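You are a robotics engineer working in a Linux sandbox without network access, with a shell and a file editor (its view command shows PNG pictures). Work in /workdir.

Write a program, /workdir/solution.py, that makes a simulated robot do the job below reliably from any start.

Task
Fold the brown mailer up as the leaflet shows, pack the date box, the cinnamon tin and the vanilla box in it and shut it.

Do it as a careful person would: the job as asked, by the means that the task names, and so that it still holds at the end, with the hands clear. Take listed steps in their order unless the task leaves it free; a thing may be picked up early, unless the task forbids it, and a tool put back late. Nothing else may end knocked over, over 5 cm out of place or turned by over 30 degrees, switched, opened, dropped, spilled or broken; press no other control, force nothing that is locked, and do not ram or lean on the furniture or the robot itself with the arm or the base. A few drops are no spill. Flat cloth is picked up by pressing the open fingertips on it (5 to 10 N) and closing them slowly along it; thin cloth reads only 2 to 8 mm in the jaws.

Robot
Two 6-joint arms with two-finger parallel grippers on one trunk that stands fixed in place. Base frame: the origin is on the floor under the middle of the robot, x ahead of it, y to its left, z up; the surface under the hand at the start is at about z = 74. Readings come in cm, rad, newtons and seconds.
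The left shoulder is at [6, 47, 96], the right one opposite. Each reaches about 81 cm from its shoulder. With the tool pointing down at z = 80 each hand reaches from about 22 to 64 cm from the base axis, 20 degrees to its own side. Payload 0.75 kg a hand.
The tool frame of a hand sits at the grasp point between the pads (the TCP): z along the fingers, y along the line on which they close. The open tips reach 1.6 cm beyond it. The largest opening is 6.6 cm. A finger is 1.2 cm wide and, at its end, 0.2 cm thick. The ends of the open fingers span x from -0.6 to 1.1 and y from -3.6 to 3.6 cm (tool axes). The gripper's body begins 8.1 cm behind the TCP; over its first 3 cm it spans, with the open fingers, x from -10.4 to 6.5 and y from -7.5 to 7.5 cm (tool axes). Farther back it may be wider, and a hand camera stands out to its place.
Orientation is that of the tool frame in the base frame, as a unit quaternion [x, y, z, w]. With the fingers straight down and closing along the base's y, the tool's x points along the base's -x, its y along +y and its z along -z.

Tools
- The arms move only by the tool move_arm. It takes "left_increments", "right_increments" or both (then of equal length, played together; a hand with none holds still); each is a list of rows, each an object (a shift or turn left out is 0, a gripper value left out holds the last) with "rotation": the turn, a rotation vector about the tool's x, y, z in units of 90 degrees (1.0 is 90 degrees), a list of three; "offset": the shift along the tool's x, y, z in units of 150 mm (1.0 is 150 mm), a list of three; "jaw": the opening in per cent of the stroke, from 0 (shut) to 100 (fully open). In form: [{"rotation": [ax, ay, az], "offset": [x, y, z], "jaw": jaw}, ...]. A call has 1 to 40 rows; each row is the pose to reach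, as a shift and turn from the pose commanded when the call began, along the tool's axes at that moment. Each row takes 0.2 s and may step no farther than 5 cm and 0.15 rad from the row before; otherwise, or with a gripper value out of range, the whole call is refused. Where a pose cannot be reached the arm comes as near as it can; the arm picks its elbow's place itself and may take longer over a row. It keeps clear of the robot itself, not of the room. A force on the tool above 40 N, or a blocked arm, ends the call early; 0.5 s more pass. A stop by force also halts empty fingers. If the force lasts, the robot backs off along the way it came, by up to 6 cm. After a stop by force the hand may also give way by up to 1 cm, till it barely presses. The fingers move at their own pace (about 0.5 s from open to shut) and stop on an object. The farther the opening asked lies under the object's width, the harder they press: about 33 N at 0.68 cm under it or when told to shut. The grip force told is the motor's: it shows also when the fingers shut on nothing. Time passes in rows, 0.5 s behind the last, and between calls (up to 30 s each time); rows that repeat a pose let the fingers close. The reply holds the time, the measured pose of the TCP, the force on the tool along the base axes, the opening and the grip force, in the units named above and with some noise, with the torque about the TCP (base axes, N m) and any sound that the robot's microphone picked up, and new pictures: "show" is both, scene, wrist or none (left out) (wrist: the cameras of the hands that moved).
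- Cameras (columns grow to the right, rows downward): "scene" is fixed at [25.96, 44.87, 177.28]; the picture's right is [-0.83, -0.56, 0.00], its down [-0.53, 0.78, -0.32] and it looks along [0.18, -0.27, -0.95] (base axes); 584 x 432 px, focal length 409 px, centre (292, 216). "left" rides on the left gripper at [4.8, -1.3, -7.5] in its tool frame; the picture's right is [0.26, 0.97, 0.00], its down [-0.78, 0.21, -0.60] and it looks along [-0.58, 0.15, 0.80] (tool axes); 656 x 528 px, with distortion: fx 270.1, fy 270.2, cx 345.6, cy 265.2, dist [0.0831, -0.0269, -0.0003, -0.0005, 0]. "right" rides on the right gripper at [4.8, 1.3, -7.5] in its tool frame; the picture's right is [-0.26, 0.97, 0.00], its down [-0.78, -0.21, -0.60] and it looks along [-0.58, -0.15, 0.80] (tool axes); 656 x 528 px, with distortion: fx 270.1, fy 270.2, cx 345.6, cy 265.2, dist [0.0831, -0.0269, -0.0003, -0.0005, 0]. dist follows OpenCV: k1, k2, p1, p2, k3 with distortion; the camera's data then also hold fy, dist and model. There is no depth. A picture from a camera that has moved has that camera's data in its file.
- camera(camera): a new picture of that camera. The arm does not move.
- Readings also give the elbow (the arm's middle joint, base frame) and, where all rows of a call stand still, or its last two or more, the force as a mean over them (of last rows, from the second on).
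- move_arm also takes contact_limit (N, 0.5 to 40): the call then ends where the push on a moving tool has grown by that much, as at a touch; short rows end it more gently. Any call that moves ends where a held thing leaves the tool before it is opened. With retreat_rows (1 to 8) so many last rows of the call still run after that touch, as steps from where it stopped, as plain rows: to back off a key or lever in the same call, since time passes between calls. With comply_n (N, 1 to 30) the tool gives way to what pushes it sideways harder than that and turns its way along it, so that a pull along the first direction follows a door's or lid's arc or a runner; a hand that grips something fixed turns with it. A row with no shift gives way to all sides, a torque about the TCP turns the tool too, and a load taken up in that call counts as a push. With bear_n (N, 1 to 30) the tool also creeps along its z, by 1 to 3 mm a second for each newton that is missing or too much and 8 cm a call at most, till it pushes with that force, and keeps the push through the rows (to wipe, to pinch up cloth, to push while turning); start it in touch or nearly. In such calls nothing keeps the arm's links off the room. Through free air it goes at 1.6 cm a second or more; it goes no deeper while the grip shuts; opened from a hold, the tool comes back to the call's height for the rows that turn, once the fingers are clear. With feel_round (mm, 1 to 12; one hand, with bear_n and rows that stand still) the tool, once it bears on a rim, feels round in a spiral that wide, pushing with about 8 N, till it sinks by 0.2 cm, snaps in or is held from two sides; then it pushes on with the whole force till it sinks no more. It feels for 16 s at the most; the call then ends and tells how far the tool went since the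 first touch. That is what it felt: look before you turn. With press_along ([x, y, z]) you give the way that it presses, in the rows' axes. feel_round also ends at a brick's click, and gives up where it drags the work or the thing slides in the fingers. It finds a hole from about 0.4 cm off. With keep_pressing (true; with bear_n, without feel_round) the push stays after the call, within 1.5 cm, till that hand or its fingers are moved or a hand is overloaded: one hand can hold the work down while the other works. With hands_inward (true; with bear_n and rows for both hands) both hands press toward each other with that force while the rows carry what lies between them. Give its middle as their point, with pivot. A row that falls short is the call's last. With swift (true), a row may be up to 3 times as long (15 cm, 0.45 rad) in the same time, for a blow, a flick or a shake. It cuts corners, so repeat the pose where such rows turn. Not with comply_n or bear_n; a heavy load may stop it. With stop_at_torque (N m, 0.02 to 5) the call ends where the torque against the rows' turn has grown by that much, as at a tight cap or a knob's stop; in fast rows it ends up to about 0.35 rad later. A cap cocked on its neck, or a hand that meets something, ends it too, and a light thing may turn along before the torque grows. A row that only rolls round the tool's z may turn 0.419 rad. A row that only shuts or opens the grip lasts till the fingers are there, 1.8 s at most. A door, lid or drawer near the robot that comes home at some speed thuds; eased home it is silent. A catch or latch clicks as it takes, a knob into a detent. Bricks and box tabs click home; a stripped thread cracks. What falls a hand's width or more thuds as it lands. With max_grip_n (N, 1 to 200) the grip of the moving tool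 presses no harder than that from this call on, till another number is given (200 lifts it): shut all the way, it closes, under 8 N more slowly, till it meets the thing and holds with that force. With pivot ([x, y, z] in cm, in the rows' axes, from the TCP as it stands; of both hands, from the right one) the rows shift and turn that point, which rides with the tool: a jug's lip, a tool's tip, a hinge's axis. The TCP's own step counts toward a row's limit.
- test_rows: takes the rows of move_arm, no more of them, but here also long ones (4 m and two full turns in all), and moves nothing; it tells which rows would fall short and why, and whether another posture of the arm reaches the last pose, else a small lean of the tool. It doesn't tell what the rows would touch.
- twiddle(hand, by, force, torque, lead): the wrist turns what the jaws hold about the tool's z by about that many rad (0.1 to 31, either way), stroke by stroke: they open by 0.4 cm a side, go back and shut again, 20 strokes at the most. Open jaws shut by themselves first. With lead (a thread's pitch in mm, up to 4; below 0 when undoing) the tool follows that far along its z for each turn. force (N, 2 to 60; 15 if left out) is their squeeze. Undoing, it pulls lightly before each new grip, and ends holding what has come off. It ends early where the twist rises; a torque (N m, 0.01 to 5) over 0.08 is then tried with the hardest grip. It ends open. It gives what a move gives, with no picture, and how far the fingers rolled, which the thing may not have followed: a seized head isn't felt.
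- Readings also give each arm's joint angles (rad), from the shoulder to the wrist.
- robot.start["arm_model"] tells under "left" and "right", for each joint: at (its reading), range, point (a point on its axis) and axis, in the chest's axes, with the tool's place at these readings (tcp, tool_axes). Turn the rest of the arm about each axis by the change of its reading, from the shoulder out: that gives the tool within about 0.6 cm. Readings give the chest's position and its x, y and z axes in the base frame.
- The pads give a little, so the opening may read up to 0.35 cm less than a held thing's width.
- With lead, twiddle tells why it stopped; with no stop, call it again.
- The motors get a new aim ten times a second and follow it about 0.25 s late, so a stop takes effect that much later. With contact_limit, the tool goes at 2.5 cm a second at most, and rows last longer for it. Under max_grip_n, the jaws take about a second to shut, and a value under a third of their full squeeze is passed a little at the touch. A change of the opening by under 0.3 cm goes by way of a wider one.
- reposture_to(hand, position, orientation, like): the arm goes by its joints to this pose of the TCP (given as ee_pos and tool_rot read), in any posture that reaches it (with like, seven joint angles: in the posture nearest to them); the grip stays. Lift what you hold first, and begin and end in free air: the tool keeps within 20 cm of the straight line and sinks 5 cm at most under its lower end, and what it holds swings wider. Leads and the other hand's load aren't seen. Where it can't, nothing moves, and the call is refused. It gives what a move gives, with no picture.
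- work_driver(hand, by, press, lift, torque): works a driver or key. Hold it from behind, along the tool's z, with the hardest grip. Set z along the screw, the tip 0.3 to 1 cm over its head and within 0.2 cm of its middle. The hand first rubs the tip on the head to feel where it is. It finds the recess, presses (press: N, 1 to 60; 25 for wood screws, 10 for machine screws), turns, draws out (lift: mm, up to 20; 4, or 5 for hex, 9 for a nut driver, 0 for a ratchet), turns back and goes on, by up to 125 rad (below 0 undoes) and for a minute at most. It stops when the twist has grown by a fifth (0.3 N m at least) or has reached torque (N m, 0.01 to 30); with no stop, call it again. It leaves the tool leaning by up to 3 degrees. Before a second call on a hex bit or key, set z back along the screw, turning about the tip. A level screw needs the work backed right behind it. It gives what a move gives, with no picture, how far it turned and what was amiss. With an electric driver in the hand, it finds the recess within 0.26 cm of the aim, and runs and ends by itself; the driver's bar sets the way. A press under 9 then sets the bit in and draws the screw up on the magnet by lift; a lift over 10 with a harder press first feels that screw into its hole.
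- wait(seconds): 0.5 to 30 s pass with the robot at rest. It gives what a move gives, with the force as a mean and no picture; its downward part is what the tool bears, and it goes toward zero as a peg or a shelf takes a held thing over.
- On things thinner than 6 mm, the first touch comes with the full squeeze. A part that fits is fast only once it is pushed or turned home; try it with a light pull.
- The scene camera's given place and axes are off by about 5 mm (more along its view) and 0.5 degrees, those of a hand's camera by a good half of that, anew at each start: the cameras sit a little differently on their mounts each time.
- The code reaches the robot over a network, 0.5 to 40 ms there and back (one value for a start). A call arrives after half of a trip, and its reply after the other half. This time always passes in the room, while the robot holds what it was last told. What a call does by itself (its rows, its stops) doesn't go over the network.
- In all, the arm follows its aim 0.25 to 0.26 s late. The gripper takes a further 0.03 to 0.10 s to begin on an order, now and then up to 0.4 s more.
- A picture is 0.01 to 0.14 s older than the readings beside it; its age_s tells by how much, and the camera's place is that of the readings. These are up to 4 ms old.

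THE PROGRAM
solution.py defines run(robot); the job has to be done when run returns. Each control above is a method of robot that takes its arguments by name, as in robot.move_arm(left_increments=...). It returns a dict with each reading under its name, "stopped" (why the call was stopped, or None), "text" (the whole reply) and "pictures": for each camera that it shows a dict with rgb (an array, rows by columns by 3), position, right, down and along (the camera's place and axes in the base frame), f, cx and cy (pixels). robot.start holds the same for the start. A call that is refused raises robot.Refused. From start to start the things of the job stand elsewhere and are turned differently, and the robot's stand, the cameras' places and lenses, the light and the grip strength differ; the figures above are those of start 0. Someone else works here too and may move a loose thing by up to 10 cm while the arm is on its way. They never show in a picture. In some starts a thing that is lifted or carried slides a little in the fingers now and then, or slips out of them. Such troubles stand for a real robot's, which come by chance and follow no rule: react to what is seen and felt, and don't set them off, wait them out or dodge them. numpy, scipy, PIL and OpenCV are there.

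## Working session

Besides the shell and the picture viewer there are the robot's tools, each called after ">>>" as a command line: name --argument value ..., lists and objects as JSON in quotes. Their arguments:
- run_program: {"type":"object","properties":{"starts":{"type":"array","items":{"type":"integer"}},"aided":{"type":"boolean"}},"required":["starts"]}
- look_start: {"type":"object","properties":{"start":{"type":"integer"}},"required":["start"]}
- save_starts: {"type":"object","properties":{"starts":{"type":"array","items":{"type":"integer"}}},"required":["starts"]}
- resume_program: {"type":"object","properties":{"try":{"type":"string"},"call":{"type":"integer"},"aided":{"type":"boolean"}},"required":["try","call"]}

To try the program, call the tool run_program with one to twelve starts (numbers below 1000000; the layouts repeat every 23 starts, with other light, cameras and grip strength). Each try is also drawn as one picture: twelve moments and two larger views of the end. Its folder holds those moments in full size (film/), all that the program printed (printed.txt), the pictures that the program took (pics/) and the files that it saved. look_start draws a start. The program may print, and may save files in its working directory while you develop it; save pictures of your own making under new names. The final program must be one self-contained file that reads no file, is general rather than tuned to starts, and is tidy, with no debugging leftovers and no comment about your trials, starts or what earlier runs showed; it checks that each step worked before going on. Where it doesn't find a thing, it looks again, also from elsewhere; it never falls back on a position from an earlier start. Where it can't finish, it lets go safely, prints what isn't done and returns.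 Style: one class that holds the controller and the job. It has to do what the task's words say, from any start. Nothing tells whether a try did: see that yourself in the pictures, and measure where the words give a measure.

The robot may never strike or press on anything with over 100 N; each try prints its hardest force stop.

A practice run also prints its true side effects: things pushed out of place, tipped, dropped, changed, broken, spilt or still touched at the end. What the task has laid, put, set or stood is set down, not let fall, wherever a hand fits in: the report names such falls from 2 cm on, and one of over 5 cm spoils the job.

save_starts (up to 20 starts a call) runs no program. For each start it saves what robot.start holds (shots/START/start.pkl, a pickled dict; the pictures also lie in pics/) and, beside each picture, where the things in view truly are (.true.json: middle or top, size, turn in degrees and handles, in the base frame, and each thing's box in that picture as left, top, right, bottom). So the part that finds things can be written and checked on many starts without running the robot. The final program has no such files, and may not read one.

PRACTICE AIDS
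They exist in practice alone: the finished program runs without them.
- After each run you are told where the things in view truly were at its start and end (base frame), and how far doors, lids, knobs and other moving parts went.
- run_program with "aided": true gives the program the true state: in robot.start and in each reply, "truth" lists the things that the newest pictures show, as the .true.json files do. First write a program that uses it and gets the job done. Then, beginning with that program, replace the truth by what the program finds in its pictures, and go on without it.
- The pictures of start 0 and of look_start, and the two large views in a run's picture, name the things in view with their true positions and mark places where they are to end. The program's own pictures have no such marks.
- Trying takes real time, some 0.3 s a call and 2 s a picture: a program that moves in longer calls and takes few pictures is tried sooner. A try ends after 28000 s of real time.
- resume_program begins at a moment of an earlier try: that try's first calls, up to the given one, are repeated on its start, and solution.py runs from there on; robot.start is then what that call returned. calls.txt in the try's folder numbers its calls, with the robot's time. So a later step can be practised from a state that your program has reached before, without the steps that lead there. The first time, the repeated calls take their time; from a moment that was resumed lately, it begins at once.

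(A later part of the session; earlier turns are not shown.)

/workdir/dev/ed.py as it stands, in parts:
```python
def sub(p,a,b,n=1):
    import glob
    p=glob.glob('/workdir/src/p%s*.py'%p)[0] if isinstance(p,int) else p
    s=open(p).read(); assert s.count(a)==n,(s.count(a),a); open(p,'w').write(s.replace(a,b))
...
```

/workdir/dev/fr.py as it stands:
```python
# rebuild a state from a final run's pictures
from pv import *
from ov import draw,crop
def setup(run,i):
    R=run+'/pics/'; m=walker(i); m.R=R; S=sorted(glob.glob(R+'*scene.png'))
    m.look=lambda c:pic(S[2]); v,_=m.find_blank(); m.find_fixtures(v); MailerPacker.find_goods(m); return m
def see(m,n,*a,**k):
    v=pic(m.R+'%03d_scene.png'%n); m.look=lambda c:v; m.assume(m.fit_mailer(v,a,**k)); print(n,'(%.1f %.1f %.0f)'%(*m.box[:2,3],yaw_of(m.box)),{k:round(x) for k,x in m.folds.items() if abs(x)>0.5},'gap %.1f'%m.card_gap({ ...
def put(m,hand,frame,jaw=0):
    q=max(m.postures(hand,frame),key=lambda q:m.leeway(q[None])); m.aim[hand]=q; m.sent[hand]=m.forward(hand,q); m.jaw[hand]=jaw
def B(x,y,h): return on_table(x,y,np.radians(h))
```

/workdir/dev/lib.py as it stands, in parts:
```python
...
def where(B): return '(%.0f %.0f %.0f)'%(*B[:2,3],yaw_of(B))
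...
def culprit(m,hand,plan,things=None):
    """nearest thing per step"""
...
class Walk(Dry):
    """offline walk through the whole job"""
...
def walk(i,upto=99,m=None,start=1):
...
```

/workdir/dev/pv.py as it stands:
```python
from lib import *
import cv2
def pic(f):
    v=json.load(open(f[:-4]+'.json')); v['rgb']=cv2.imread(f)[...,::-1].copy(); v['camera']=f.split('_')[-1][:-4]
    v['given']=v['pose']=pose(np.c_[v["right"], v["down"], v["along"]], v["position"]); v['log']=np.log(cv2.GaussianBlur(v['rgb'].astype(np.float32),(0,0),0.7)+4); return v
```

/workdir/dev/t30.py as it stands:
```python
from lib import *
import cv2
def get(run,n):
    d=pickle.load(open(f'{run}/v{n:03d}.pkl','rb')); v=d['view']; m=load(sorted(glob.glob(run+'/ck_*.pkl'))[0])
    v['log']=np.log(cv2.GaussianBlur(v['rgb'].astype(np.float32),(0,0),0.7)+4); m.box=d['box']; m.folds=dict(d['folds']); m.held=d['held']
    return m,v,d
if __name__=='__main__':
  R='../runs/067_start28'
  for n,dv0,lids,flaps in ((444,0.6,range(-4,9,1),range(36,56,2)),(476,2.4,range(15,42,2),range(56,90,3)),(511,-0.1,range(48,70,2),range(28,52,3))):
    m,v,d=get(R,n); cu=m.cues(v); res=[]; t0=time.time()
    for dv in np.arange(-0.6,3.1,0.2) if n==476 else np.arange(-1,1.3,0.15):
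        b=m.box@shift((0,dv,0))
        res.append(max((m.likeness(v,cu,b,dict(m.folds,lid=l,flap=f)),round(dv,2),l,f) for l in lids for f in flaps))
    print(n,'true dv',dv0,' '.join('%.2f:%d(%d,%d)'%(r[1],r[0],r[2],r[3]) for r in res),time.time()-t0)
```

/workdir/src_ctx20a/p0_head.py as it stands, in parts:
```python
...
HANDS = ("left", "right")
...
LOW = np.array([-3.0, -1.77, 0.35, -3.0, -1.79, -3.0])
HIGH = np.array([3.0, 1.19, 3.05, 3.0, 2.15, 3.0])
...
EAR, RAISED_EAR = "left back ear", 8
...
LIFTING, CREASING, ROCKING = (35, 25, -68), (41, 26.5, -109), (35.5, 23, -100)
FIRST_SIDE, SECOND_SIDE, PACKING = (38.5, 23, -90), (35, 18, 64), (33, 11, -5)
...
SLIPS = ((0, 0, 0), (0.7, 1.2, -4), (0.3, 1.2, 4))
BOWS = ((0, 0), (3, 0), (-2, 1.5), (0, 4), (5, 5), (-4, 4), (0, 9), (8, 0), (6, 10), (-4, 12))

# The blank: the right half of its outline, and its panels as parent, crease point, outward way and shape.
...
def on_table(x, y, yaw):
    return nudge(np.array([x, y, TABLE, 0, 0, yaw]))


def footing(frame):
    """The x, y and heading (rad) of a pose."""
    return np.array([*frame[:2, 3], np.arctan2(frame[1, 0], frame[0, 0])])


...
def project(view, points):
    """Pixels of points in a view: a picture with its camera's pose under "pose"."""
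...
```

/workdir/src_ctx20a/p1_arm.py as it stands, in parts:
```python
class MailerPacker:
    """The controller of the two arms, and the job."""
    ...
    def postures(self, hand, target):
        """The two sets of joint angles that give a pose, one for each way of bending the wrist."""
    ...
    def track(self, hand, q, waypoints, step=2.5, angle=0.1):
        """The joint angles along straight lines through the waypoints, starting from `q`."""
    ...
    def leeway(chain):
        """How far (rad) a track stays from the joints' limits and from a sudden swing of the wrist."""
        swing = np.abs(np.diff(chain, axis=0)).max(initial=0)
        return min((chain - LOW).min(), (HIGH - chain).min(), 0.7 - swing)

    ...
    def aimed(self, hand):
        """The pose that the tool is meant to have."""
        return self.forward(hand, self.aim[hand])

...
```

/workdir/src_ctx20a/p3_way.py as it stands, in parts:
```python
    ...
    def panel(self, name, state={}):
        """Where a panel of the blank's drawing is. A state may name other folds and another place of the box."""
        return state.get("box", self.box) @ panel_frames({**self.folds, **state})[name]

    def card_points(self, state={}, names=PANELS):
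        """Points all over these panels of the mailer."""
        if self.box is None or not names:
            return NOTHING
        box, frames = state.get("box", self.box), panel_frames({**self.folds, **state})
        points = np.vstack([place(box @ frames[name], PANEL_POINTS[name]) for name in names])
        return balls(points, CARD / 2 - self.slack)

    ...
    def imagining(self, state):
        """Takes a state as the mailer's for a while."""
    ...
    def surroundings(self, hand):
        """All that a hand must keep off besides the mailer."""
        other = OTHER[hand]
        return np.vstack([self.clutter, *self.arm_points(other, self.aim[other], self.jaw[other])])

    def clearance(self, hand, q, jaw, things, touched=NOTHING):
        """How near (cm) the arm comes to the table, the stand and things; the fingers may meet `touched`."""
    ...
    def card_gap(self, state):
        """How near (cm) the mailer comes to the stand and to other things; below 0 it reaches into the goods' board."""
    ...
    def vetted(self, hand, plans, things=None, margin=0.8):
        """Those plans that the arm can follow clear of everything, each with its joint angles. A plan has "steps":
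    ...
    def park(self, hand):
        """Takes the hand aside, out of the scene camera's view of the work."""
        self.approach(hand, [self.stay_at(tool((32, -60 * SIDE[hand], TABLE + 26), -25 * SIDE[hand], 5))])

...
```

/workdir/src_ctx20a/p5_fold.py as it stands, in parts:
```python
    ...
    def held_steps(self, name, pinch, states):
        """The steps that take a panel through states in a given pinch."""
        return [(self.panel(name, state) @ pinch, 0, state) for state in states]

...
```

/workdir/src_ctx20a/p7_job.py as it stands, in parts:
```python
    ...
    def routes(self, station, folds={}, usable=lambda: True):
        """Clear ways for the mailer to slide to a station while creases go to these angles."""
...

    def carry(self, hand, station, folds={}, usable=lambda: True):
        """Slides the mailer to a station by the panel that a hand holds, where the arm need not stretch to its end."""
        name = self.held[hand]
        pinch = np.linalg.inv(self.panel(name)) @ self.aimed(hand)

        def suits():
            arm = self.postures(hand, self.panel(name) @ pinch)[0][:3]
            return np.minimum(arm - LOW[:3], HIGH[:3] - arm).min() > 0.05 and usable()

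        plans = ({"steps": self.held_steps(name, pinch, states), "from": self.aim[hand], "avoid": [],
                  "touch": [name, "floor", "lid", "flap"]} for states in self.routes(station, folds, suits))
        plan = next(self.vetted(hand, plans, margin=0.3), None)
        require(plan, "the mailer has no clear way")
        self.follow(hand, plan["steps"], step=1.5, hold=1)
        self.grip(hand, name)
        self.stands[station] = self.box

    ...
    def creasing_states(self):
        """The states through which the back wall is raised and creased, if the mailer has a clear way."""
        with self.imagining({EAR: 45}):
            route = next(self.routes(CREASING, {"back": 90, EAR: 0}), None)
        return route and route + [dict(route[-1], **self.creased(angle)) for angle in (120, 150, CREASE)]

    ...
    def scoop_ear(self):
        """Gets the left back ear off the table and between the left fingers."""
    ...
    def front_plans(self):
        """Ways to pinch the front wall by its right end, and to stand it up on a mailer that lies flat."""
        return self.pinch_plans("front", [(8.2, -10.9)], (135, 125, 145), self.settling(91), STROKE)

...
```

```bash
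cd /workdir/dev && cat > t312.py <<'E'
from fr import *
import traceback
m=setup('../runs/089_start312',13)
print(where(m.box),len(m.clutter),m.board)
for n in (77,138,175,212,247,283,330):
    see(m,n,EAR)
    with m.imagining({}):
        m.folds[EAR]=max(m.folds[EAR],17); m.held={}
        for h in HANDS: m.park(h)
        st=m.creasing_states(); print(' creasing to',st and where(st[-1]['box']))
        try:
            m.scoop_ear(); print(' scooped',m.aim['left'],m.folds[EAR])
            m.carry("left", CREASING, folds={"back": 90, EAR: min(m.folds[EAR] + 12, 0)}); print(' carried',where(m.box),m.aim['left'])
        except RuntimeError as e: print(' FAIL',e)
E
OMP_NUM_THREADS=1 timeout 500 python3 t312.py
```

```text
(38 11 -59) 566 [[ 23.97 -42.98]
 [ 48.34 -49.13]
 [ 53.04 -30.48]
 [ 28.67 -24.33]]
77 (38.1 10.6 -59) {'left back ear': 3} gap 3.7
 creasing to (41 26 -103)
 scooped [ 0.09  0.73  1.88 -2.02 -1.09  2.68] 45
 FAIL the mailer has no clear way
138 (37.8 10.9 -58) {'left back ear': -18} gap 3.5
 creasing to (41 26 -103)
 scooped [ 0.08  0.71  1.92 -2.   -1.08  2.66] 45
 FAIL the mailer has no clear way
175 (37.8 12.0 -59) {'left back ear': -17} gap 3.5
 creasing to (41 26 -103)
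 scooped [ 0.05  0.72  1.91 -2.03 -1.1   2.65] 45
 FAIL the mailer has no clear way
212 (37.8 13.0 -59) {'left back ear': -15} gap 3.5
 creasing to (41 26 -103)
 scooped [ 0.03  0.72  1.91 -2.05 -1.11  2.65] 45
 FAIL the mailer has no clear way
247 (37.8 14.5 -60) {'left back ear': -15} gap 3.6
 creasing to (41 26 -103)
 scooped [-0.01  0.73  1.88 -2.1  -1.14  2.65] 45
 FAIL the mailer has no clear way
283 (37.6 15.8 -61) {'left back ear': -13} gap 3.5
 creasing to (41 26 -103)
 scooped [-0.04  0.73  1.87 -2.13 -1.16  2.64] 45
 FAIL the mailer has no clear way
330 (37.2 16.8 -62) {'left back ear': -12} gap 3.3
 creasing to (41 26 -103)
 scooped [-0.06  0.73  1.87 -2.16 -1.18  2.63] 45
 FAIL the mailer has no clear way
```

```bash
cd /workdir/dev && cat > t312b.py <<'E'
from fr import *
m=setup('../runs/089_start312',13)
c=m.clutter; 
import matplotlib; 
see(m,77,EAR)
m.folds[EAR]=17
for h in HANDS: m.park(h)
m.scoop_ear()
hand='left'; name=EAR; self=m
pinch = np.linalg.inv(self.panel(name)) @ self.aimed(hand)
def suits():
    arm = self.postures(hand, self.panel(name) @ pinch)[0][:3]
    return np.minimum(arm - LOW[:3], HIGH[:3] - arm).min() > 0.05
k=0
for states in self.routes(CREASING,{"back":90,EAR:0},suits):
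    plan={"steps": self.held_steps(name, pinch, states), "from": self.aim[hand], "avoid": [],"touch": [name, "floor", "lid", "flap"]}
    path,jaws,sts=zip(*plan['steps']); ch=m.track(hand,m.aim[hand],path,99,9)[1:]
    things=m.surroundings(hand)
    print(where(states[-1]['box']),'lee %.2f'%m.leeway(ch),np.round([m.clearance(hand,q,0,things,m.card_points(s,plan['touch'])) for q,s in zip(ch,sts)],1))
    if k==0: print(ch); print(culprit(m,hand,plan))
    k+=1
    if k>25: break
print(k)
E
sed -i '/import matplotlib/d' t312b.py; OMP_NUM_THREADS=1 timeout 500 python3 t312b.py
```

```text
77 (38.1 10.6 -59) {'left back ear': 3} gap 3.7
(41 26 -103) lee 0.35 [ 2.3  3.7  3.6  3.1  2.8  1.  -0.4  0.2]
[[ 0.06  0.69  1.88 -2.04 -1.06  2.47]
 [ 0.03  0.67  1.87 -2.05 -1.05  2.23]
 [-0.01  0.66  1.85 -2.06 -1.07  1.97]
 [-0.05  0.68  1.81 -2.07 -1.11  1.71]
 [-0.09  0.71  1.75 -2.1  -1.18  1.46]
 [-0.12  0.75  1.67 -2.14 -1.26  1.22]
 [-0.14  0.8   1.57 -2.19 -1.35  0.99]
 [-0.16  0.84  1.47 -2.24 -1.44  0.76]]
lee 0.35 back 1.9 | back 1.9 | back 1.9 | back 1.9 | back 1.9 | things 1.0 | things -0.4 | things 0.2
(41 26 -103) lee 0.35 [ 2.2  3.7  2.1  1.3  0.5 -0.7 -0.4  0.2]
(41 27 -103) lee 0.35 [2.7 3.7 4.1 3.6 3.8 2.3 0.1 0.2]
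(41 27 -103) lee 0.35 [ 2.   3.2  3.1  1.7  1.5  0.5 -0.5  0.2]
(41 27 -103) lee 0.31 [ 0.5  2.2 -0.1 -1.8 -1.9 -1.8 -0.6  0.2]
(41 27 -103) lee 0.35 [2.7 3.5 4.1 4.6 4.4 3.5 0.9 0.2]
(41 27 -103) lee 0.35 [ 1.4  0.8  2.3  1.7  0.6  0.2 -0.9  0.2]
(41 26 -103) lee 0.28 [ 2.2  1.8 -0.4 -1.6 -1.4 -1.3 -1.2  0.2]
(41 27 -103) lee 0.28 [-1.  -0.5 -0.8 -2.3 -2.3 -1.4 -0.9  0.2]
(41 27 -103) lee 0.35 [2.7 2.9 2.9 4.7 3.1 2.7 0.9 0.2]
(41 28 -103) lee 0.34 [ 2.3  3.7  3.6  2.8  2.6  0.9 -0.4  0.2]
(41 28 -103) lee 0.34 [ 2.1  3.7  1.9  1.1  0.3 -0.8 -0.9  0.2]
(41 28 -103) lee 0.34 [ 2.7  3.7  4.1  3.7  3.6  2.2 -0.2  0.2]
(41 28 -103) lee 0.34 [ 2.   3.   3.   1.6  1.3  0.4 -1.   0.2]
(41 28 -103) lee 0.31 [ 0.4  2.  -0.1 -2.  -2.  -1.3 -0.9  0.2]
(41 28 -103) lee 0.34 [2.7 3.5 4.1 4.7 4.2 3.3 0.9 0.2]
(41 28 -103) lee 0.34 [ 1.4  0.8  2.1  1.9  0.4  0.1 -1.1  0.2]
(41 28 -103) lee 0.28 [ 2.2  1.7 -0.7 -1.8 -1.8 -1.7 -1.2  0.2]
(41 28 -103) lee 0.28 [-1.  -0.4 -0.8 -2.  -2.5 -1.3 -0.7  0.2]
(41 28 -103) lee 0.34 [2.7 2.9 2.7 4.7 3.1 2.6 0.9 0.2]
(41 25 -103) lee 0.35 [2.3 3.7 3.5 3.4 3.1 1.2 0.2 0.3]
(41 25 -103) lee 0.35 [ 2.3  3.7  2.2  1.7  0.9 -0.5  0.3  0.3]
(41 25 -103) lee 0.35 [2.7 3.7 4.1 3.9 4.1 2.5 0.7 0.3]
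(41 25 -103) lee 0.35 [ 2.2  3.4  3.3  2.   1.8  0.7 -0.3  0.3]
(41 25 -103) lee 0.32 [ 0.6  2.4  0.2 -1.4 -2.2 -1.3 -1.1  0.3]
(41 25 -103) lee 0.35 [2.7 3.7 4.1 4.4 4.4 3.6 0.9 0.3]
26
```

```bash
cd /workdir && grep -n "def find_fixtures" -A32 src/p*.py | cut -d- -f3- | head -60; cd dev; cat ov.py; cat > t312c.py <<'E'
from fr import *
m=setup('../runs/089_start312',13)
v=pic(m.R+'065_scene.png'); a=cv2.resize(v['rgb'],None,fx=2,fy=2)
for p in project(v,m.clutter[:,:3])*2: cv2.circle(a,tuple(map(int,p)),2,(0,255,255),-1)
cv2.imwrite('v.png',a[...,::-1]); f=m.fixtures; print(f[f[:,1]>30].min(0),f[f[:,1]>30].max(0))
E
OMP_NUM_THREADS=1 python3 t312c.py; nproc
```

```text
src/p4_track.py:256:    def find_fixtures(self, view):
        """Finds the white things that stand beyond the blank and to its left, such as a basket and the leaflet."""
        outlines = self.patches(view, self.whiteness(view), TABLE + BASKET, (44, 20), (76, 68), 0.3)
        rims = [outline[::7] for outline in outlines if cv2.arcLength(outline, True) > 25]
        self.fixtures = np.array([(*spot, TABLE + BASKET - depth, 2.0) for rim in rims for spot in rim
                                  for depth in (0, 3, 6)]).reshape(-1, 4)
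# ov.py RUN n,n,.. : picture crops with the true (green) and believed-after-fit (yellow) outlines
from lib import *
from t30 import get
NAMES={'front wall':'front','back wall':'back','lid':'lid','tuck flap':'flap',**{f'{d} {a}':f'{d} {b}' for d in HANDS for a,b in (('front ear','front ear'),('back ear','back ear'),('outer wall','outer'),('wall top','top'),('inner wall','inner'),('lid wing','wing'))}}
def truefolds(d): return {NAMES[k[13:]]:t['now'] for k,t in d['truth'].items() if k[13:] in NAMES and 'now' in t}
def draw(im,view,box,folds,c0,k,col):
    F=panel_frames(folds)
    for n,P in PANEL_CORNERS.items(): cv2.polylines(im,[np.int32(((project(view,place(box@F[n],P))-c0)+0.5)*k)],True,col,1)
def crop(view,box,k=3,r=75):
    c=project(view,place(box,(0,0,4))).astype(int); c0=np.clip(c-r,0,np.array(view['rgb'].shape[1::-1])-2*r)
    return cv2.resize(view['rgb'][c0[1]:c0[1]+2*r,c0[0]:c0[0]+2*r],None,fx=k,fy=k,interpolation=cv2.INTER_CUBIC),c0
if __name__=='__main__':
    ims=[]
    for n in map(int,sys.argv[2].split(',')):
        m,v,d=get(sys.argv[1],n); m.locked=d['locked']; st=m.fit_mailer(v,*(d['ask'] or ()))
        a,c0=crop(v,st['box']); b=a.copy(); draw(b,v,st['box'],st,c0,3,(255,255,0)); c=a.copy(); draw(c,v,st['box'],{**st,**truefolds(d)},c0,3,(0,255,0)); ims.append(np.hstack([a,b,c]))
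    cv2.imwrite('v.png',np.vstack(ims)[...,::-1])
[58.1 46.1 74.5  2. ] [75.8 55.1 80.5  2. ]
2
```

View /workdir/dev/v.png

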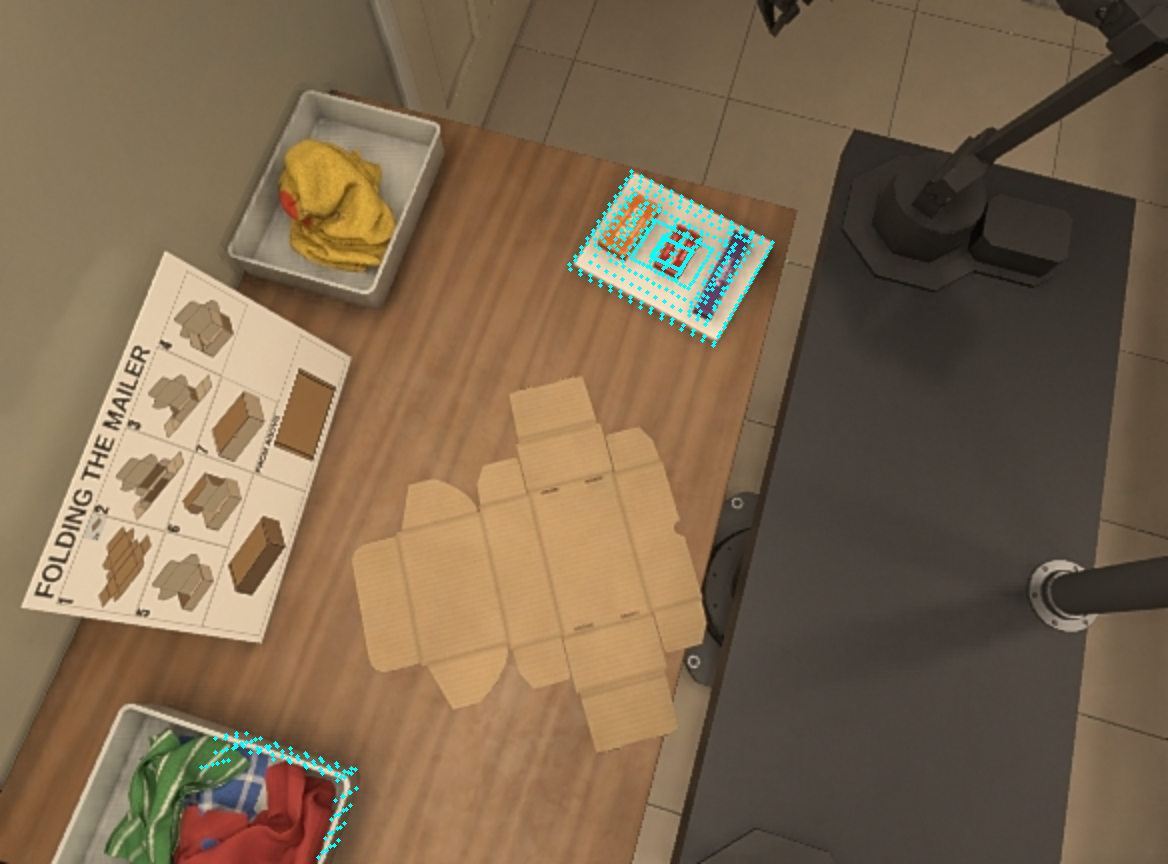

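```bash
cd /workdir/dev && cat ed.py && python3 - <<'E'
p='/workdir/src/p7_job.py'; s=open(p).read()
old=s[s.index('    def carry(self'):s.index('        plans = ({"steps": self.held_steps(name, pinch, states)')]
new='''    def carry(self, hand, station, folds={}, usable=lambda: True):
        """Slides the mailer to a station by the panel that a hand holds. The hand must have room there, and the arm
        must not be stretched to its end."""
        name, things = self.held[hand], self.surroundings(hand)
        pinch = np.linalg.inv(self.panel(name)) @ self.aimed(hand)

        def suits():
            q = self.postures(hand, self.panel(name) @ pinch)[0]
            return (np.minimum(q - LOW, HIGH - q)[:3].min() > 0.05
                    and self.clearance(hand, q, 0, things, self.card_points({}, [name])) > 0.3 and usable())

'''
open(p,'w').write(s.replace(old,new))
E
OMP_NUM_THREADS=1 timeout 500 python3 t312.py
```

```text
def sub(p,a,b,n=1):
    import glob
    p=glob.glob('/workdir/src/p%s*.py'%p)[0] if isinstance(p,int) else p
    s=open(p).read(); assert s.count(a)==n,(s.count(a),a); open(p,'w').write(s.replace(a,b))
def rep(p,a,b,new):
    """replace from marker a up to marker b (None = end)"""
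    import glob
    p=glob.glob('/workdir/src/p%s*.py'%p)[0] if isinstance(p,int) else p
    s=open(p).read(); i=s.index(a); j=s.index(b,i+1) if b else len(s); open(p,'w').write(s[:i]+new+s[j:])
(38 11 -59) 566 [[ 23.97 -42.98]
 [ 48.34 -49.13]
 [ 53.04 -30.48]
 [ 28.67 -24.33]]
77 (38.1 10.6 -59) {'left back ear': 3} gap 3.7
 creasing to (41 26 -103)
 scooped [ 0.09  0.73  1.88 -2.02 -1.09  2.68] 45
 carried (39 22 -109) [-0.04  0.85  1.45 -2.23 -1.43  0.77]
138 (37.8 10.9 -58) {'left back ear': -18} gap 3.5
 creasing to (41 26 -103)
 scooped [ 0.08  0.71  1.92 -2.   -1.08  2.66] 45
 carried (39 22 -109) [-0.04  0.85  1.45 -2.23 -1.43  0.77]
175 (37.8 12.0 -59) {'left back ear': -17} gap 3.5
 creasing to (41 26 -103)
 scooped [ 0.05  0.72  1.91 -2.03 -1.1   2.65] 45
 carried (39 22 -109) [-0.04  0.85  1.45 -2.23 -1.43  0.77]
212 (37.8 13.0 -59) {'left back ear': -15} gap 3.5
 creasing to (41 26 -103)
 scooped [ 0.03  0.72  1.91 -2.05 -1.11  2.65] 45
 carried (39 22 -109) [-0.04  0.85  1.45 -2.23 -1.43  0.77]
247 (37.8 14.5 -60) {'left back ear': -15} gap 3.6
 creasing to (41 26 -103)
 scooped [-0.01  0.73  1.88 -2.1  -1.14  2.65] 45
 carried (39 22 -109) [-0.04  0.85  1.45 -2.23 -1.43  0.77]
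283 (37.6 15.8 -61) {'left back ear': -13} gap 3.5
 creasing to (41 26 -103)
 scooped [-0.04  0.73  1.87 -2.13 -1.16  2.64] 45
 carried (39 22 -109) [-0.04  0.85  1.45 -2.23 -1.43  0.77]
330 (37.2 16.8 -62) {'left back ear': -12} gap 3.3
 creasing to (41 26 -103)
 scooped [-0.06  0.73  1.87 -2.16 -1.18  2.63] 45
 carried (39 22 -109) [-0.04  0.85  1.45 -2.23 -1.43  0.77]
```

```bash
cd /workdir/dev && cat > wr.py <<'E'
# dry walks from the pictures of final runs; lists where the old and the new carry differ
from fr import *
from multiprocessing import Pool
new=MailerPacker.carry
def carry(self,hand,station,folds={},usable=lambda:True):
    name=self.held[hand]; pinch=np.linalg.inv(self.panel(name))@self.aimed(hand)
    def suits():
        arm=self.postures(hand,self.panel(name)@pinch)[0][:3]
        return np.minimum(arm-LOW[:3],HIGH[:3]-arm).min()>0.05 and usable()
    plans=({"steps":self.held_steps(name,pinch,states),"from":self.aim[hand],"avoid":[],"touch":[name,"floor","lid","flap"]} for states in self.routes(station,folds,suits))
    plan=next(self.vetted(hand,plans,margin=0.3),None); old=plan and where(plan['steps'][-1][2]['box'])
    new(self,hand,station,folds,usable)
    if old!=where(self.box): print('   ',self.R[8:-6],'station',np.round(station),'old',old,'new',where(self.box),flush=True)
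Walk.carry=carry
def f(r):
    i=int(r.split('start')[1])%23
    try: m=setup(r,i)
    except Exception as e: print(r,'setup',e); return
    walk(i,int(sys.argv[2]),m)
if __name__=='__main__':
    with Pool(2) as p: p.map(f,sorted(glob.glob('../runs/'+sys.argv[1])),1)
E
time OMP_NUM_THREADS=1 timeout 570 python3 wr.py '08[89]_*' 99
```

```text
 2 (39 24 -66) | (36 23 -100) 1s | (38 23 -90) 2s | (35 18 64) 1s | 4 0s | 5 0s | (33 11 -5) 0s | 7 0s | 8 0s | 9 0s
    088_start280 station [  41.   26. -109.] old (41 25 -109) new (41 25 -115)
 0 (35 30 -91) | (36 28 -106) 1s | (36 28 -96) 9s | (35 18 64) 1s | 4 0s | 5 0s | (33 11 -5) 1s | 7 0s | 8 0s | 9 0s
 4 (32 15 -74) | (36 22 -100) 1s | (38 23 -90) 3s | (35 18 64) 1s | 4 0s | 5 0s | (33 11 -5) 1s | 7 0s | 8 0s | 9 0s
 5 (35 29 -67) | (36 26 -106) 1s | (34 25 -102) 8s | (35 18 64) 1s | 4 0s | 5 0s | (33 11 -5) 0s | 7 0s | 8 0s | 9 0s
 7 (27 33 -93) | (36 29 -100) 6s | (36 29 -96) 5s | (35 18 64) 1s | 4 0s | 5 0s | (33 11 -5) 0s | 7 0s | 8 0s | 9 0s
 9 (39 31 -92) | (36 27 -100) 1s | (36 27 -96) 4s | (35 18 64) 1s | 4 0s | 5 0s | (33 11 -5) 1s | 7 0s | 8 0s | 9 0s
12 (34 25 -87) | (36 24 -100) 1s | (38 23 -90) 3s | (35 18 64) 1s | 4 0s | 5 0s | (33 11 -5) 0s | 7 0s | 8 0s | 9 0s
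15 (44 27 -31) | (36 23 -100) 3s | (38 23 -90) 2s | (35 18 64) 1s | 4 0s | 5 0s | (33 11 -5) 1s | 7 0s | 8 0s | 9 0s
16 (35 32 -114) | (34 25 -106) 2s | (34 25 -102) 6s | (35 18 64) 1s | 4 0s | 5 0s | (33 12 -5) 1s | 7 0s | 8 0s | 9 1s
19 (38 29 -90) | (36 27 -106) 1s | (36 27 -96) 4s | (35 18 64) 1s | 4 0s | 5 0s | (33 11 -5) 0s | 7 0s | 8 0s | 9 0s
22 (33 22 -86) | (36 23 -100) 1s | (38 23 -90) 2s | (35 18 64) 1s | 4 0s | 5 0s | (33 11 -5) 1s | 7 0s | 8 0s | 9 0s
 1 (36 21 -80) | (36 23 -100) 1s | (38 23 -90) 2s | (35 18 64) 1s | 4 0s | 5 0s | (33 11 -5) 1s | 7 0s | 8 0s | 9 0s
21 (50 32 6) | (36 28 -106) 2s | (38 28 -90) 14s | (35 18 64) 1s | 4 0s | 5 0s | (33 11 -5) 0s | 7 0s | 8 0s | 9 0s
 6 (40 23 -69) | (36 23 -100) 1s | (38 23 -90) 2s | (35 18 64) 1s | 4 0s | 5 0s | (33 11 -5) 0s | 7 0s | 8 0s | 9 0s
 3 (28 24 -86) | (36 23 -100) 1s | (38 22 -90) 4s | (35 18 64) 1s | 4 0s | 5 0s | (33 11 -5) 1s | 7 0s | 8 0s | 9 0s
    089_start307 station [  41.   26. -109.] old (41 25 -109) new (41 24 -109)
 8 (32 16 -89) | (36 22 -100) 1s | (38 23 -90) 2s | (35 18 64) 1s | 4 0s | 5 0s | (33 11 -5) 0s | 7 0s | 8 0s | 9 0s
10 (44 26 -56) | (36 23 -100) 1s | (38 23 -90) 2s | (35 18 64) 1s | 4 0s | 5 0s | (33 11 -5) 0s | 7 0s | 8 0s | 9 0s
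 7 (29 32 -93) | (36 29 -106) 2s | (36 29 -96) 12s | (35 18 64) 1s | 4 0s | 5 0s | (33 11 -5) 1s | 7 0s | 8 0s | 9 0s
    089_start312 station [  41.   26. -109.] old None new (39 22 -109)
11 (33 25 -60) | (36 24 -100) 1s | (38 24 -90) 3s | (35 18 64) 1s | 4 0s | 5 0s | (33 11 -5) 0s | 7 0s | 8 0s | 9 0s
13 (38 11 -59) | (36 23 -100) 4s | (38 23 -90) 2s | (35 18 64) 1s | 4 0s | 5 0s | (33 11 -5) 0s | 7 0s | 8 0s | 9 0s
14 (35 20 -79) | (36 23 -100) 1s | (38 23 -90) 2s | (35 18 64) 1s | 4 0s | 5 0s | (33 11 -5) 0s | 7 0s | 8 0s | 9 0s
17 (38 23 -66) | (36 23 -100) 1s | (38 23 -90) 2s | (35 18 64) 1s | 4 0s | 5 0s | (33 11 -5) 1s | 7 0s | 8 0s | 9 0s
18 (34 29 -57) | (36 23 -100) 1s | (38 23 -90) 2s | (35 18 64) 1s | 4 0s | 5 0s | (33 11 -5) 1s | 7 0s | 8 0s | 9 0s
20 (42 29 -54) | (36 23 -100) 2s | (38 23 -90) 2s | (35 18 64) 1s | 4 0s | 5 0s | (33 11 -5) 0s | 7 0s | 8 0s | 9 0s
real	1m53.461s
user	3m36.018s
sys	0m0.988s
```

```bash
cd /workdir/dev && grep -n "self.clutter = " -B12 -A3 ../src/p4_track.py | head -60; cat > ws.py <<'E'
# stressed dry walks
from fr import *
from multiprocessing import Pool
def f(a):
    r,seed=a; i=int(r.split('start')[1])%23; g=np.random.default_rng(seed*1000+i)
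    m=setup(r,i); n=len(m.fixtures)
    own=m.clutter[~(cdist(m.clutter,m.fixtures).min(1)<1e-9)] if n else m.clutter
    d1=np.r_[g.uniform(-2,0.5,2),0,0]; d2=np.r_[g.uniform(-1,1),g.uniform(-0.3,1.2),0,0]; d3=g.uniform(-1,1,3)*(3,3,0.1)
    m.fixtures=m.fixtures+d1; m.clutter=np.vstack([own+d2,m.fixtures]); m.board=m.board+np.float32(d2[:2])
    B0=m.box; m.box=on_table(*(footing(m.box)+d3))
    if m.card_gap({})<0.5: m.box=B0
    import io,contextlib; o=io.StringIO()
    with contextlib.redirect_stdout(o): walk(i,99,m)
    t=o.getvalue().strip(); print(r[8:],seed,d1[:2],d2[:2],t if 'FAIL' in t else t[:75],flush=True)
if __name__=='__main__':
    with Pool(2) as p: p.map(f,[(r,s) for s in eval(sys.argv[2]) for r in sorted(glob.glob('../runs/'+sys.argv[1]))],1)
E
time OMP_NUM_THREADS=1 timeout 570 python3 ws.py '08[89]_*' '(1,2,3)' > ws.txt; grep -c . ws.txt; grep FAIL ws.txt
```

```text
242-        self.spot_goods(view)
243-
244-    def spot_goods(self, view):
245-        """Notes the goods that a view shows on the board or beside it, and with that what the arms must keep off."""
246-        for name, foot in itertools.product(GOODS, (TABLE + BOARD, TABLE)):
247-            spot = None if name in self.packed or name in self.goods else self.find_good(view, name, foot)
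248-            if spot is not None and not over_panel("floor", (np.linalg.inv(self.box) @ spot)[:2, 3]):
249-                if (cv2.pointPolygonTest(self.board, tuple(spot[:2, 3]), False) > 0) == (foot > TABLE):
250-                    self.goods[name] = spot
251-        rim = np.vstack([np.c_[self.board, np.zeros(4)], along_edges([*self.board, self.board[0]], 2)[0]])
252-        points = [np.linspace(rim, rim.mean(0), 6).reshape(-1, 3) + (TABLE + BOARD) * UP, rim + (TABLE + 0.15) * UP]
253-        points += [place(spot, good_points(name)) for name, spot in self.goods.items()]
254:        self.clutter = np.vstack([balls(np.vstack(points)), self.fixtures])
255-
256-    def find_fixtures(self, view):
257-        """Finds the white things that stand beyond the blank and to its left, such as a basket and the leaflet."""
72
088_start281 1 [-1.79  0.33] [-0.43  0.66] 5 (35 29 -67) | (36 28 -100) 1s | (34 27 -102) 6s FAIL the right wall locked: RuntimeError('the mailer has no clear way') at lock_side:1912>bring_to:1645>carry:1591>require:95
089_start306 1 [-1.82  0.04] [ 0.29 -0.01] 7 (30 35 -93) | (34 25 -112) 1s FAIL the left wall locked: RuntimeError('the right hand cannot get to its work') at lock_side:1914>raise_front:1803>pinch:1514>begin:1499
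088_start281 2 [-0.21 -0.79] [0.61 1.05] 5 (32 30 -67) | (34 23 -106) 1s | (34 23 -102) 3s FAIL the right wall locked: RuntimeError('the mailer has no clear way') at lock_side:1912>bring_to:1645>carry:1591>require:95
088_start283 2 [-0.1  -0.79] [-0.57  0.69] 7 (26 34 -90) | (36 30 -106) 3s FAIL the left wall locked: RuntimeError('the right hand cannot get to its work') at lock_side:1914>raise_front:1803>pinch:1514>begin:1499
089_start306 2 [-0.1  -0.79] [-0.57  0.69] 7 (28 33 -90) | (34 23 -112) 4s FAIL the left wall locked: RuntimeError('the right hand cannot get to its work') at lock_side:1914>raise_front:1803>pinch:1514>begin:1499
088_start283 3 [-0.88  0.37] [0.86 0.69] 7 (26 34 -93) | (33 26 -112) 3s FAIL the left wall locked: RuntimeError('the right hand cannot get to its work') at lock_side:1914>raise_front:1803>pinch:1514>begin:1499
088_start281 3 [-1.76  0.4 ] [-0.21  0.77] 5 (35 29 -67) | (36 24 -112) 1s | (34 27 -102) 4s FAIL the right wall locked: RuntimeError('the mailer has no clear way') at lock_side:1912>bring_to:1645>carry:1591>require:95
089_start306 3 [-0.88  0.37] [0.86 0.69] 7 (28 33 -93) | (34 23 -112) 1s FAIL the left wall locked: RuntimeError('the right hand cannot get to its work') at lock_side:1914>raise_front:1803>pinch:1514>begin:1499
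real	4m3.822s
user	7m56.286s
sys	0m2.404s
```

```bash
cd /workdir/dev && sed -n 330,400p ../src/p7_job.py; cat > t5.py <<'E'
from fr import *
def stressed(r,seed):
    i=int(r.split('start')[1])%23; g=np.random.default_rng(seed*1000+i)
    m=setup('../runs/'+r,i); n=len(m.fixtures)
    own=m.clutter[~(cdist(m.clutter,m.fixtures).min(1)<1e-9)] if n else m.clutter
    d1=np.r_[g.uniform(-2,0.5,2),0,0]; d2=np.r_[g.uniform(-1,1),g.uniform(-0.3,1.2),0,0]; d3=g.uniform(-1,1,3)*(3,3,0.1)
    m.fixtures=m.fixtures+d1; m.clutter=np.vstack([own+d2,m.fixtures]); m.board=m.board+np.float32(d2[:2])
    B0=m.box; m.box=on_table(*(footing(m.box)+d3))
    if m.card_gap({})<0.5: m.box=B0
    return i,m
if __name__=='__main__':
  for seed in (1,2,3):
    i,m=stressed('088_start281',seed); walk(i,99,m); print(m.board.tolist(),m.fixtures.min(0) if len(m.fixtures) else None,'gap',m.card_gap({}))
    self=m; hand='left'; name=m.held[hand]; pinch = np.linalg.inv(self.panel(name)) @ self.aimed(hand)
    for sl in (0,0.5,1,1.5):
        m.slack=sl; k=0
        for states in self.routes(SECOND_SIDE):
            steps=self.held_steps(name, pinch, states); path,jaws,sts=zip(*steps); ch=m.track(hand,m.aim[hand],path,99,9)[1:]; things=m.surroundings(hand)
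            print('  ',sl,where(states[-1]['box']),len(states),'lee %.2f'%m.leeway(ch),'%.1f'%min([m.clearance(hand,q,0,things,m.card_points(s,[name,'floor','lid','flap'])) for q,s in zip(ch,sts)]))
            k+=1
            if k>3: break
E
OMP_NUM_THREADS=1 timeout 570 python3 t5.py
```

```text
        self.follow("left", pushing(steps[-2:3:-1], np.zeros(3)), step=1.5)
        self.withdraw("left")
        self.park("left")
        self.folds[ear] = 90
        self.observe("back", ear, f"{side} wing")
        require(self.folds[ear] > 75, f"the {ear} is not in")

    def raise_flap(self, side):
        """Has the right hand lift the mailer, slips a left finger under a side's flap and creases it upward."""
        outer, resting, holding = f"{side} outer", {"box": self.box, "front": self.folds["front"]}, self.aimed("right")
        self.move("right", shift(3.5 * UP) @ holding, step=1, hold=1)
        self.assume({"box": rocked(self.box, 11), "front": self.folds["front"] - 8})
        self.observe(tilts=ROCKED)
        steps = self.begin("left", self.flap_plans(side, resting), 0)
        self.follow("left", steps[:1], step=1.5)
        self.follow("left", steps[1:4], step=0.8, hold=1)
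        self.move("right", holding, push=-15 * UP, step=1, hold=1)
        self.assume(resting)
        self.follow("left", steps[4:], step=1, hold=1)
        self.robot.wait(seconds=6)
        self.follow("left", steps[-2:4:-1], step=1.5)
        self.withdraw("left")
        self.park("left")
        self.regrip("right")
        self.folds[outer] = 42
        self.observe(outer, "back")
        require(self.folds[outer] > 25, f"the {side} flap is not raised")

    def heard(self, sound):
        """How often the microphone picked a sound up during the last move."""
        return sum(line.count(sound) for line in self.reply["text"].splitlines() if line.startswith("heard"))

    def roll_side(self, side):
        """Rolls a side's inner wall over the ears and works its tabs into their slots."""
        creases = side_creases(side)
        if self.folds[creases[0]] < 80:
            steps = self.begin("left", self.roll_plans(side), -0.5)
            self.follow("left", steps[:6], step=1.2)
            self.follow("left", steps[6:13], step=0.8, hold=1)
        else:
            self.follow("left", self.begin("left", self.wall_plans(side), -0.5)[:1])
        straddling = functools.partial(self.straddling, side, self.aimed("left"))
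        self.drive({"left": [(straddling(3.4, 3), np.zeros(3), 3), (straddling(3.5, 2), np.zeros(3), 2)]}, 0.45)
        clicks = self.heard("click")
        self.move("left", straddling(3.6, 1.5), jaw=0, step=0.4, hold=3)
        for lean, jaw in ((4, 0), (-6, 0), (-12, 0), (-17, 0), (-12, 2.2), (-2, 1.7), (-2, 0), (-14, 0)):
            clicks += self.heard("click")
            if clicks < 2:
                self.move("left", straddling(3.6, 0.9, lean), jaw=jaw, step=0.4, hold=2)
            else:
                break
        self.move("left", straddling(3.6, 0.8), jaw=0, step=0.4, hold=1)
        self.note("left", f"rolled: clicks {clicks}")
        self.assume(dict(zip(creases, (90, 80, 100))))
        self.let_go("left")
        self.robot.wait(seconds=6)
        self.observe_side(side)
        require(self.folds[creases[1]] + self.folds[creases[2]] > 165, f"the {side} wall is not locked")
        self.assume({**dict(zip(creases, (90, 80, 100))), f"{side} front ear": 90, f"{side} back ear": 90})
        self.locked.append(side)
        self.assume({wall: 90 for wall in ("front", "back") if self.fixed(wall)})

    def right_back(self):
        """Pushes the back wall up till its ear lies low enough for the inner wall to come down over it. It is left
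        a little short of upright, or the wing would be in the rising side's way."""
        for frame, *_ in self.begin("left", self.righting_plans(), -0.4):
            if self.folds["back"] < UPRIGHT - 0.7:
                self.move("left", frame, step=0.8, hold=1)
                self.observe("back")
        self.withdraw("left")
        self.park("left")
 5 (35 29 -67) | (36 28 -100) 1s | (34 27 -102) 6s FAIL the right wall locked: RuntimeError('the mailer has no clear way') at lock_side:1912>bring_to:1645>carry:1591>require:95
[[36.46909713745117, -17.963672637939453], [61.238094329833984, -20.537071228027344], [63.195377349853516, -1.6982190608978271], [38.4263801574707, 0.8751794695854187]] [50.01 20.33 74.5   2.  ] gap 3.6888877634194985
   0 (35 18 64) 20 lee 0.33 -12.2
   0 (35 18 64) 20 lee 0.38 -0.1
   0 (35 18 64) 20 lee 0.34 -11.3
   0 (35 18 64) 23 lee -2.86 1.8
   0.5 (35 18 64) 20 lee 0.33 -12.2
   0.5 (35 18 64) 20 lee 0.38 -0.1
   0.5 (35 18 64) 20 lee 0.34 -11.3
   0.5 (35 18 64) 20 lee 0.32 -6.5
   1 (35 18 64) 20 lee 0.31 -8.4
   1 (35 18 64) 20 lee 0.33 -12.2
   1 (35 18 64) 20 lee 0.38 -0.1
   1 (35 18 64) 20 lee 0.34 -11.3
   1.5 (35 18 64) 20 lee 0.31 -8.4
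   1.5 (35 18 64) 20 lee 0.33 -12.2
   1.5 (35 18 64) 20 lee 0.38 -0.1
   1.5 (35 18 64) 20 lee 0.29 -14.9
 5 (32 30 -67) | (34 23 -106) 1s | (34 23 -102) 3s FAIL the right wall locked: RuntimeError('the mailer has no clear way') at lock_side:1912>bring_to:1645>carry:1591>require:95
[[37.50468063354492, -17.57561492919922], [62.273677825927734, -20.14901351928711], [64.23096466064453, -1.3101609945297241], [39.46196365356445, 1.2632375955581665]] [51.59 19.21 74.5   2.  ] gap 3.6110684335893115
   0 (35 18 64) 23 lee -2.76 0.7
   0 (35 18 64) 23 lee -2.76 0.7
   0 (35 18 64) 23 lee -2.76 0.4
   0 (35 18 64) 23 lee -2.76 0.7
   0.5 (35 18 64) 20 lee 0.18 1.2
   0.5 (35 18 64) 23 lee -2.76 1.2
   0.5 (35 18 64) 23 lee -2.76 1.2
   0.5 (35 18 64) 23 lee -2.76 0.9
   1 (35 18 64) 20 lee 0.18 1.7
   1 (35 18 64) 23 lee -2.76 1.7
   1 (35 18 64) 23 lee -2.76 1.7
   1 (35 18 64) 23 lee -2.76 1.4
   1.5 (35 18 64) 20 lee 0.18 2.2
   1.5 (35 18 64) 20 lee 0.16 -9.3
   1.5 (35 18 64) 23 lee -2.76 2.2
   1.5 (35 18 64) 23 lee -2.76 2.2
 5 (35 29 -67) | (36 24 -112) 1s | (34 27 -102) 5s FAIL the right wall locked: RuntimeError('the mailer has no clear way') at lock_side:1912>bring_to:1645>carry:1591>require:95
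[[36.683013916015625, -17.84912109375], [61.45201110839844, -20.42251968383789], [63.40929412841797, -1.583667278289795], [38.640296936035156, 0.9897313714027405]] [50.04 20.4  74.5   2.  ] gap 3.8663175019034868
   0 (35 18 64) 20 lee 0.33 -12.2
   0 (35 18 64) 20 lee 0.38 -0.1
   0 (35 18 64) 20 lee 0.34 -11.3
   0 (35 18 64) 23 lee -2.86 1.8
   0.5 (35 18 64) 20 lee 0.33 -12.2
   0.5 (35 18 64) 20 lee 0.38 -0.1
   0.5 (35 18 64) 20 lee 0.34 -11.3
   0.5 (35 18 64) 20 lee 0.32 -6.5
   1 (35 18 64) 20 lee 0.31 -8.4
   1 (35 18 64) 20 lee 0.33 -12.2
   1 (35 18 64) 20 lee 0.38 -0.1
   1 (35 18 64) 20 lee 0.34 -11.3
   1.5 (35 18 64) 20 lee 0.31 -8.4
   1.5 (35 18 64) 20 lee 0.33 -12.2
   1.5 (35 18 64) 20 lee 0.38 -0.1
   1.5 (35 18 64) 20 lee 0.29 -14.9
```

```bash
cd /workdir/dev && python3 - <<'E'
from ed import *
sub(0,'''BOWS = ((0, 0), (3, 0), (-2, 1.5), (0, 4), (5, 5), (-4, 4), (0, 9), (8, 0), (6, 10), (-4, 12))
''','''BOWS = ((0, 0), (3, 0), (-2, 1.5), (0, 4), (5, 5), (-4, 4), (0, 9), (8, 0), (6, 10), (-4, 12),
        *itertools.product((-1.5, -3, -5), (0, 2.5, 5.5, 7.5)))
''')
E
cat > t7.py <<'E'
from t5 import *
for seed in (1,2,3):
    i,m=stressed('088_start281',seed); walk(i,99,m)
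for r,seed in (('089_start306',1),('088_start283',2),('089_start306',2),('088_start283',3),('089_start306',3)):
    i,m=stressed(r,seed); walk(i,99,m); print(m.board.round(1).tolist(),where(m.box),m.folds['back'])
    for p in m.front_plans(): print('   ',culprit(m,'right',p,m.clutter))
E
OMP_NUM_THREADS=1 timeout 570 python3 t7.py
```

```text
 5 (35 29 -67) | (36 28 -100) 1s | (34 27 -102) 7s FAIL the right wall locked: RuntimeError('the mailer has no clear way') at lock_side:1913>bring_to:1646>carry:1592>require:96
 5 (32 30 -67) | (34 23 -106) 1s | (34 23 -102) 4s FAIL the right wall locked: RuntimeError('the mailer has no clear way') at lock_side:1913>bring_to:1646>carry:1592>require:96
 5 (35 29 -67) | (36 24 -112) 1s | (34 27 -102) 5s FAIL the right wall locked: RuntimeError('the mailer has no clear way') at lock_side:1913>bring_to:1646>carry:1592>require:96
 7 (30 35 -93) | (34 25 -112) 1s FAIL the left wall locked: RuntimeError('the right hand cannot get to its work') at lock_side:1915>raise_front:1804>pinch:1515>begin:1500
[[30.899999618530273, -22.899999618530273], [49.599998474121094, -27.299999237060547], [55.29999923706055, -2.9000000953674316], [36.599998474121094, 1.5]] (35 24 -112) 75
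    lee 0.25 none 4.3 | none 2.8 | none 1.4 | none 1.4 | none 0.4 | none -0.5 | none -0.5 | none -0.5 | none -0.5 | none -0.5
    lee 0.23 none 4.3 | none 2.8 | none 1.5 | none 2.4 | none 1.8 | none 1.0 | none 0.1 | none -0.5 | none -0.5 | none -0.5
    lee 0.06 none 4.9 | none 3.5 | none 2.1 | none 3.0 | none 2.6 | none 1.9 | none 1.0 | none -0.1 | none -0.5 | none -0.5
    lee 0.05 none 4.9 | none 3.5 | none 2.2 | none 3.3 | none 3.2 | none 2.6 | none 1.8 | none 0.8 | none -0.2 | none -0.0
    lee 0.26 none 2.3 | none 0.8 | none 0.6 | none 0.8 | none -0.0 | none -0.5 | none -0.5 | none -0.5 | none -0.5 | none -0.5
    lee 0.26 none 3.6 | none 2.2 | none 0.7 | none 1.3 | none 1.0 | none 0.0 | none -0.5 | none -0.5 | none -0.5 | none -0.5
 7 (26 34 -90) | (36 30 -106) 3s FAIL the left wall locked: RuntimeError('the right hand cannot get to its work') at lock_side:1915>raise_front:1804>pinch:1515>begin:1500
[[28.100000381469727, -21.899999618530273], [46.900001525878906, -26.200000762939453], [52.5, -1.600000023841858], [33.70000076293945, 2.700000047683716]] (38 30 -106) 75
    lee -0.19 none 4.7 | none 3.3 | none 1.8 | none 1.9 | none 2.0 | none 2.0 | none 1.7 | none 1.3 | none 0.9 | none 0.2
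    lee -0.02 none 4.8 | none 3.4 | none 2.0 | none 2.4 | none 2.5 | none 2.5 | none 2.3 | none 1.9 | none 1.4 | none 0.8
    lee -0.18 none 5.6 | none 4.2 | none 2.7 | none 2.9 | none 3.1 | none 2.7 | none 2.1 | none 1.8 | none 1.7 | none 1.6
    lee -0.17 none 5.7 | none 4.2 | none 2.6 | Router 3.1 | Router 3.1 | Router 3.1 | none 2.9 | none 2.6 | none 2.6 | none 2.0
    lee -0.30 none 3.2 | none 2.2 | none 0.8 | none 0.9 | none 0.7 | none 0.6 | none 0.3 | none -0.1 | none -0.5 | none -0.5
    lee 0.07 none 3.7 | none 2.4 | none 1.0 | none 1.3 | none 1.3 | none 1.2 | none 0.9 | none 0.5 | none -0.0 | none -0.4
 7 (28 33 -90) | (34 23 -112) 4s FAIL the left wall locked: RuntimeError('the right hand cannot get to its work') at lock_side:1915>raise_front:1804>pinch:1515>begin:1500
[[30.0, -22.200000762939453], [48.70000076293945, -26.600000381469727], [54.5, -2.200000047683716], [35.70000076293945, 2.200000047683716]] (35 22 -112) 75
    lee 0.31 none 4.3 | none 2.8 | none 1.4 | none 1.4 | none 0.4 | none -0.5 | none -0.5 | none -0.5 | none -0.5 | none -0.5
    lee 0.30 none 4.3 | none 2.8 | none 1.5 | none 2.4 | none 1.8 | none 1.0 | none 0.1 | none -0.5 | none -0.5 | none -0.5
    lee 0.06 none 4.9 | none 3.5 | none 2.1 | none 3.0 | none 2.6 | none 1.9 | none 1.0 | none -0.1 | none -0.5 | none -0.5
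    lee 0.19 none 4.9 | none 3.5 | none 2.2 | none 3.3 | none 3.2 | none 2.6 | none 1.8 | none 0.8 | none -0.2 | none -0.0
    lee 0.12 none 2.3 | none 0.8 | none 0.6 | none 0.8 | none -0.0 | none -0.5 | none -0.5 | none -0.5 | none -0.5 | none -0.5
    lee 0.14 none 3.6 | none 2.2 | none 0.7 | none 1.3 | none 1.0 | none 0.0 | none -0.5 | none -0.5 | none -0.5 | none -0.5
 7 (26 34 -93) | (33 26 -112) 4s FAIL the left wall locked: RuntimeError('the right hand cannot get to its work') at lock_side:1915>raise_front:1804>pinch:1515>begin:1500
[[29.5, -21.899999618530273], [48.29999923706055, -26.200000762939453], [53.900001525878906, -1.600000023841858], [35.099998474121094, 2.700000047683716]] (35 25 -112) 75
    lee 0.21 none 4.3 | none 2.8 | none 1.4 | none 1.4 | none 0.4 | none -0.5 | none -0.5 | none -0.5 | none -0.5 | none -0.5
    lee 0.18 none 4.3 | none 2.8 | none 1.5 | none 2.4 | none 1.8 | none 1.0 | none 0.1 | none -0.5 | none -0.5 | none -0.5
    lee 0.01 none 4.9 | none 3.5 | none 2.1 | none 3.0 | none 2.6 | none 1.9 | none 1.0 | none -0.1 | none -0.5 | none -0.5
    lee -0.15 none 4.9 | none 3.5 | none 2.2 | none 3.3 | none 3.2 | none 2.6 | none 1.8 | none 0.8 | none -0.2 | none -0.0
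    lee 0.23 none 2.3 | none 0.8 | none 0.6 | none 0.8 | none -0.0 | none -0.5 | none -0.5 | none -0.5 | none -0.5 | none -0.5
    lee 0.23 none 3.6 | none 2.2 | none 0.7 | none 1.3 | none 1.0 | none 0.0 | none -0.5 | none -0.5 | none -0.5 | none -0.5
 7 (28 33 -93) | (34 23 -112) 1s FAIL the left wall locked: RuntimeError('the right hand cannot get to its work') at lock_side:1915>raise_front:1804>pinch:1515>begin:1500
[[31.5, -22.200000762939453], [50.20000076293945, -26.600000381469727], [55.900001525878906, -2.200000047683716], [37.20000076293945, 2.0999999046325684]] (35 22 -112) 75
    lee 0.31 none 4.3 | none 2.8 | none 1.4 | none 1.4 | none 0.4 | none -0.5 | none -0.5 | none -0.5 | none -0.5 | none -0.5
    lee 0.30 none 4.3 | none 2.8 | none 1.5 | none 2.4 | none 1.8 | none 1.0 | none 0.1 | none -0.5 | none -0.5 | none -0.5
    lee 0.06 none 4.9 | none 3.5 | none 2.1 | none 3.0 | none 2.6 | none 1.9 | none 1.0 | none -0.1 | none -0.5 | none -0.5
    lee 0.19 none 4.9 | none 3.5 | none 2.2 | none 3.3 | none 3.2 | none 2.6 | none 1.8 | none 0.8 | none -0.2 | none -0.0
    lee 0.12 none 2.3 | none 0.8 | none 0.6 | none 0.8 | none -0.0 | none -0.5 | none -0.5 | none -0.5 | none -0.5 | none -0.5
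    lee 0.14 none 3.6 | none 2.2 | none 0.7 | none 1.3 | none 1.0 | none 0.0 | none -0.5 | none -0.5 | none -0.5 | none -0.5
```

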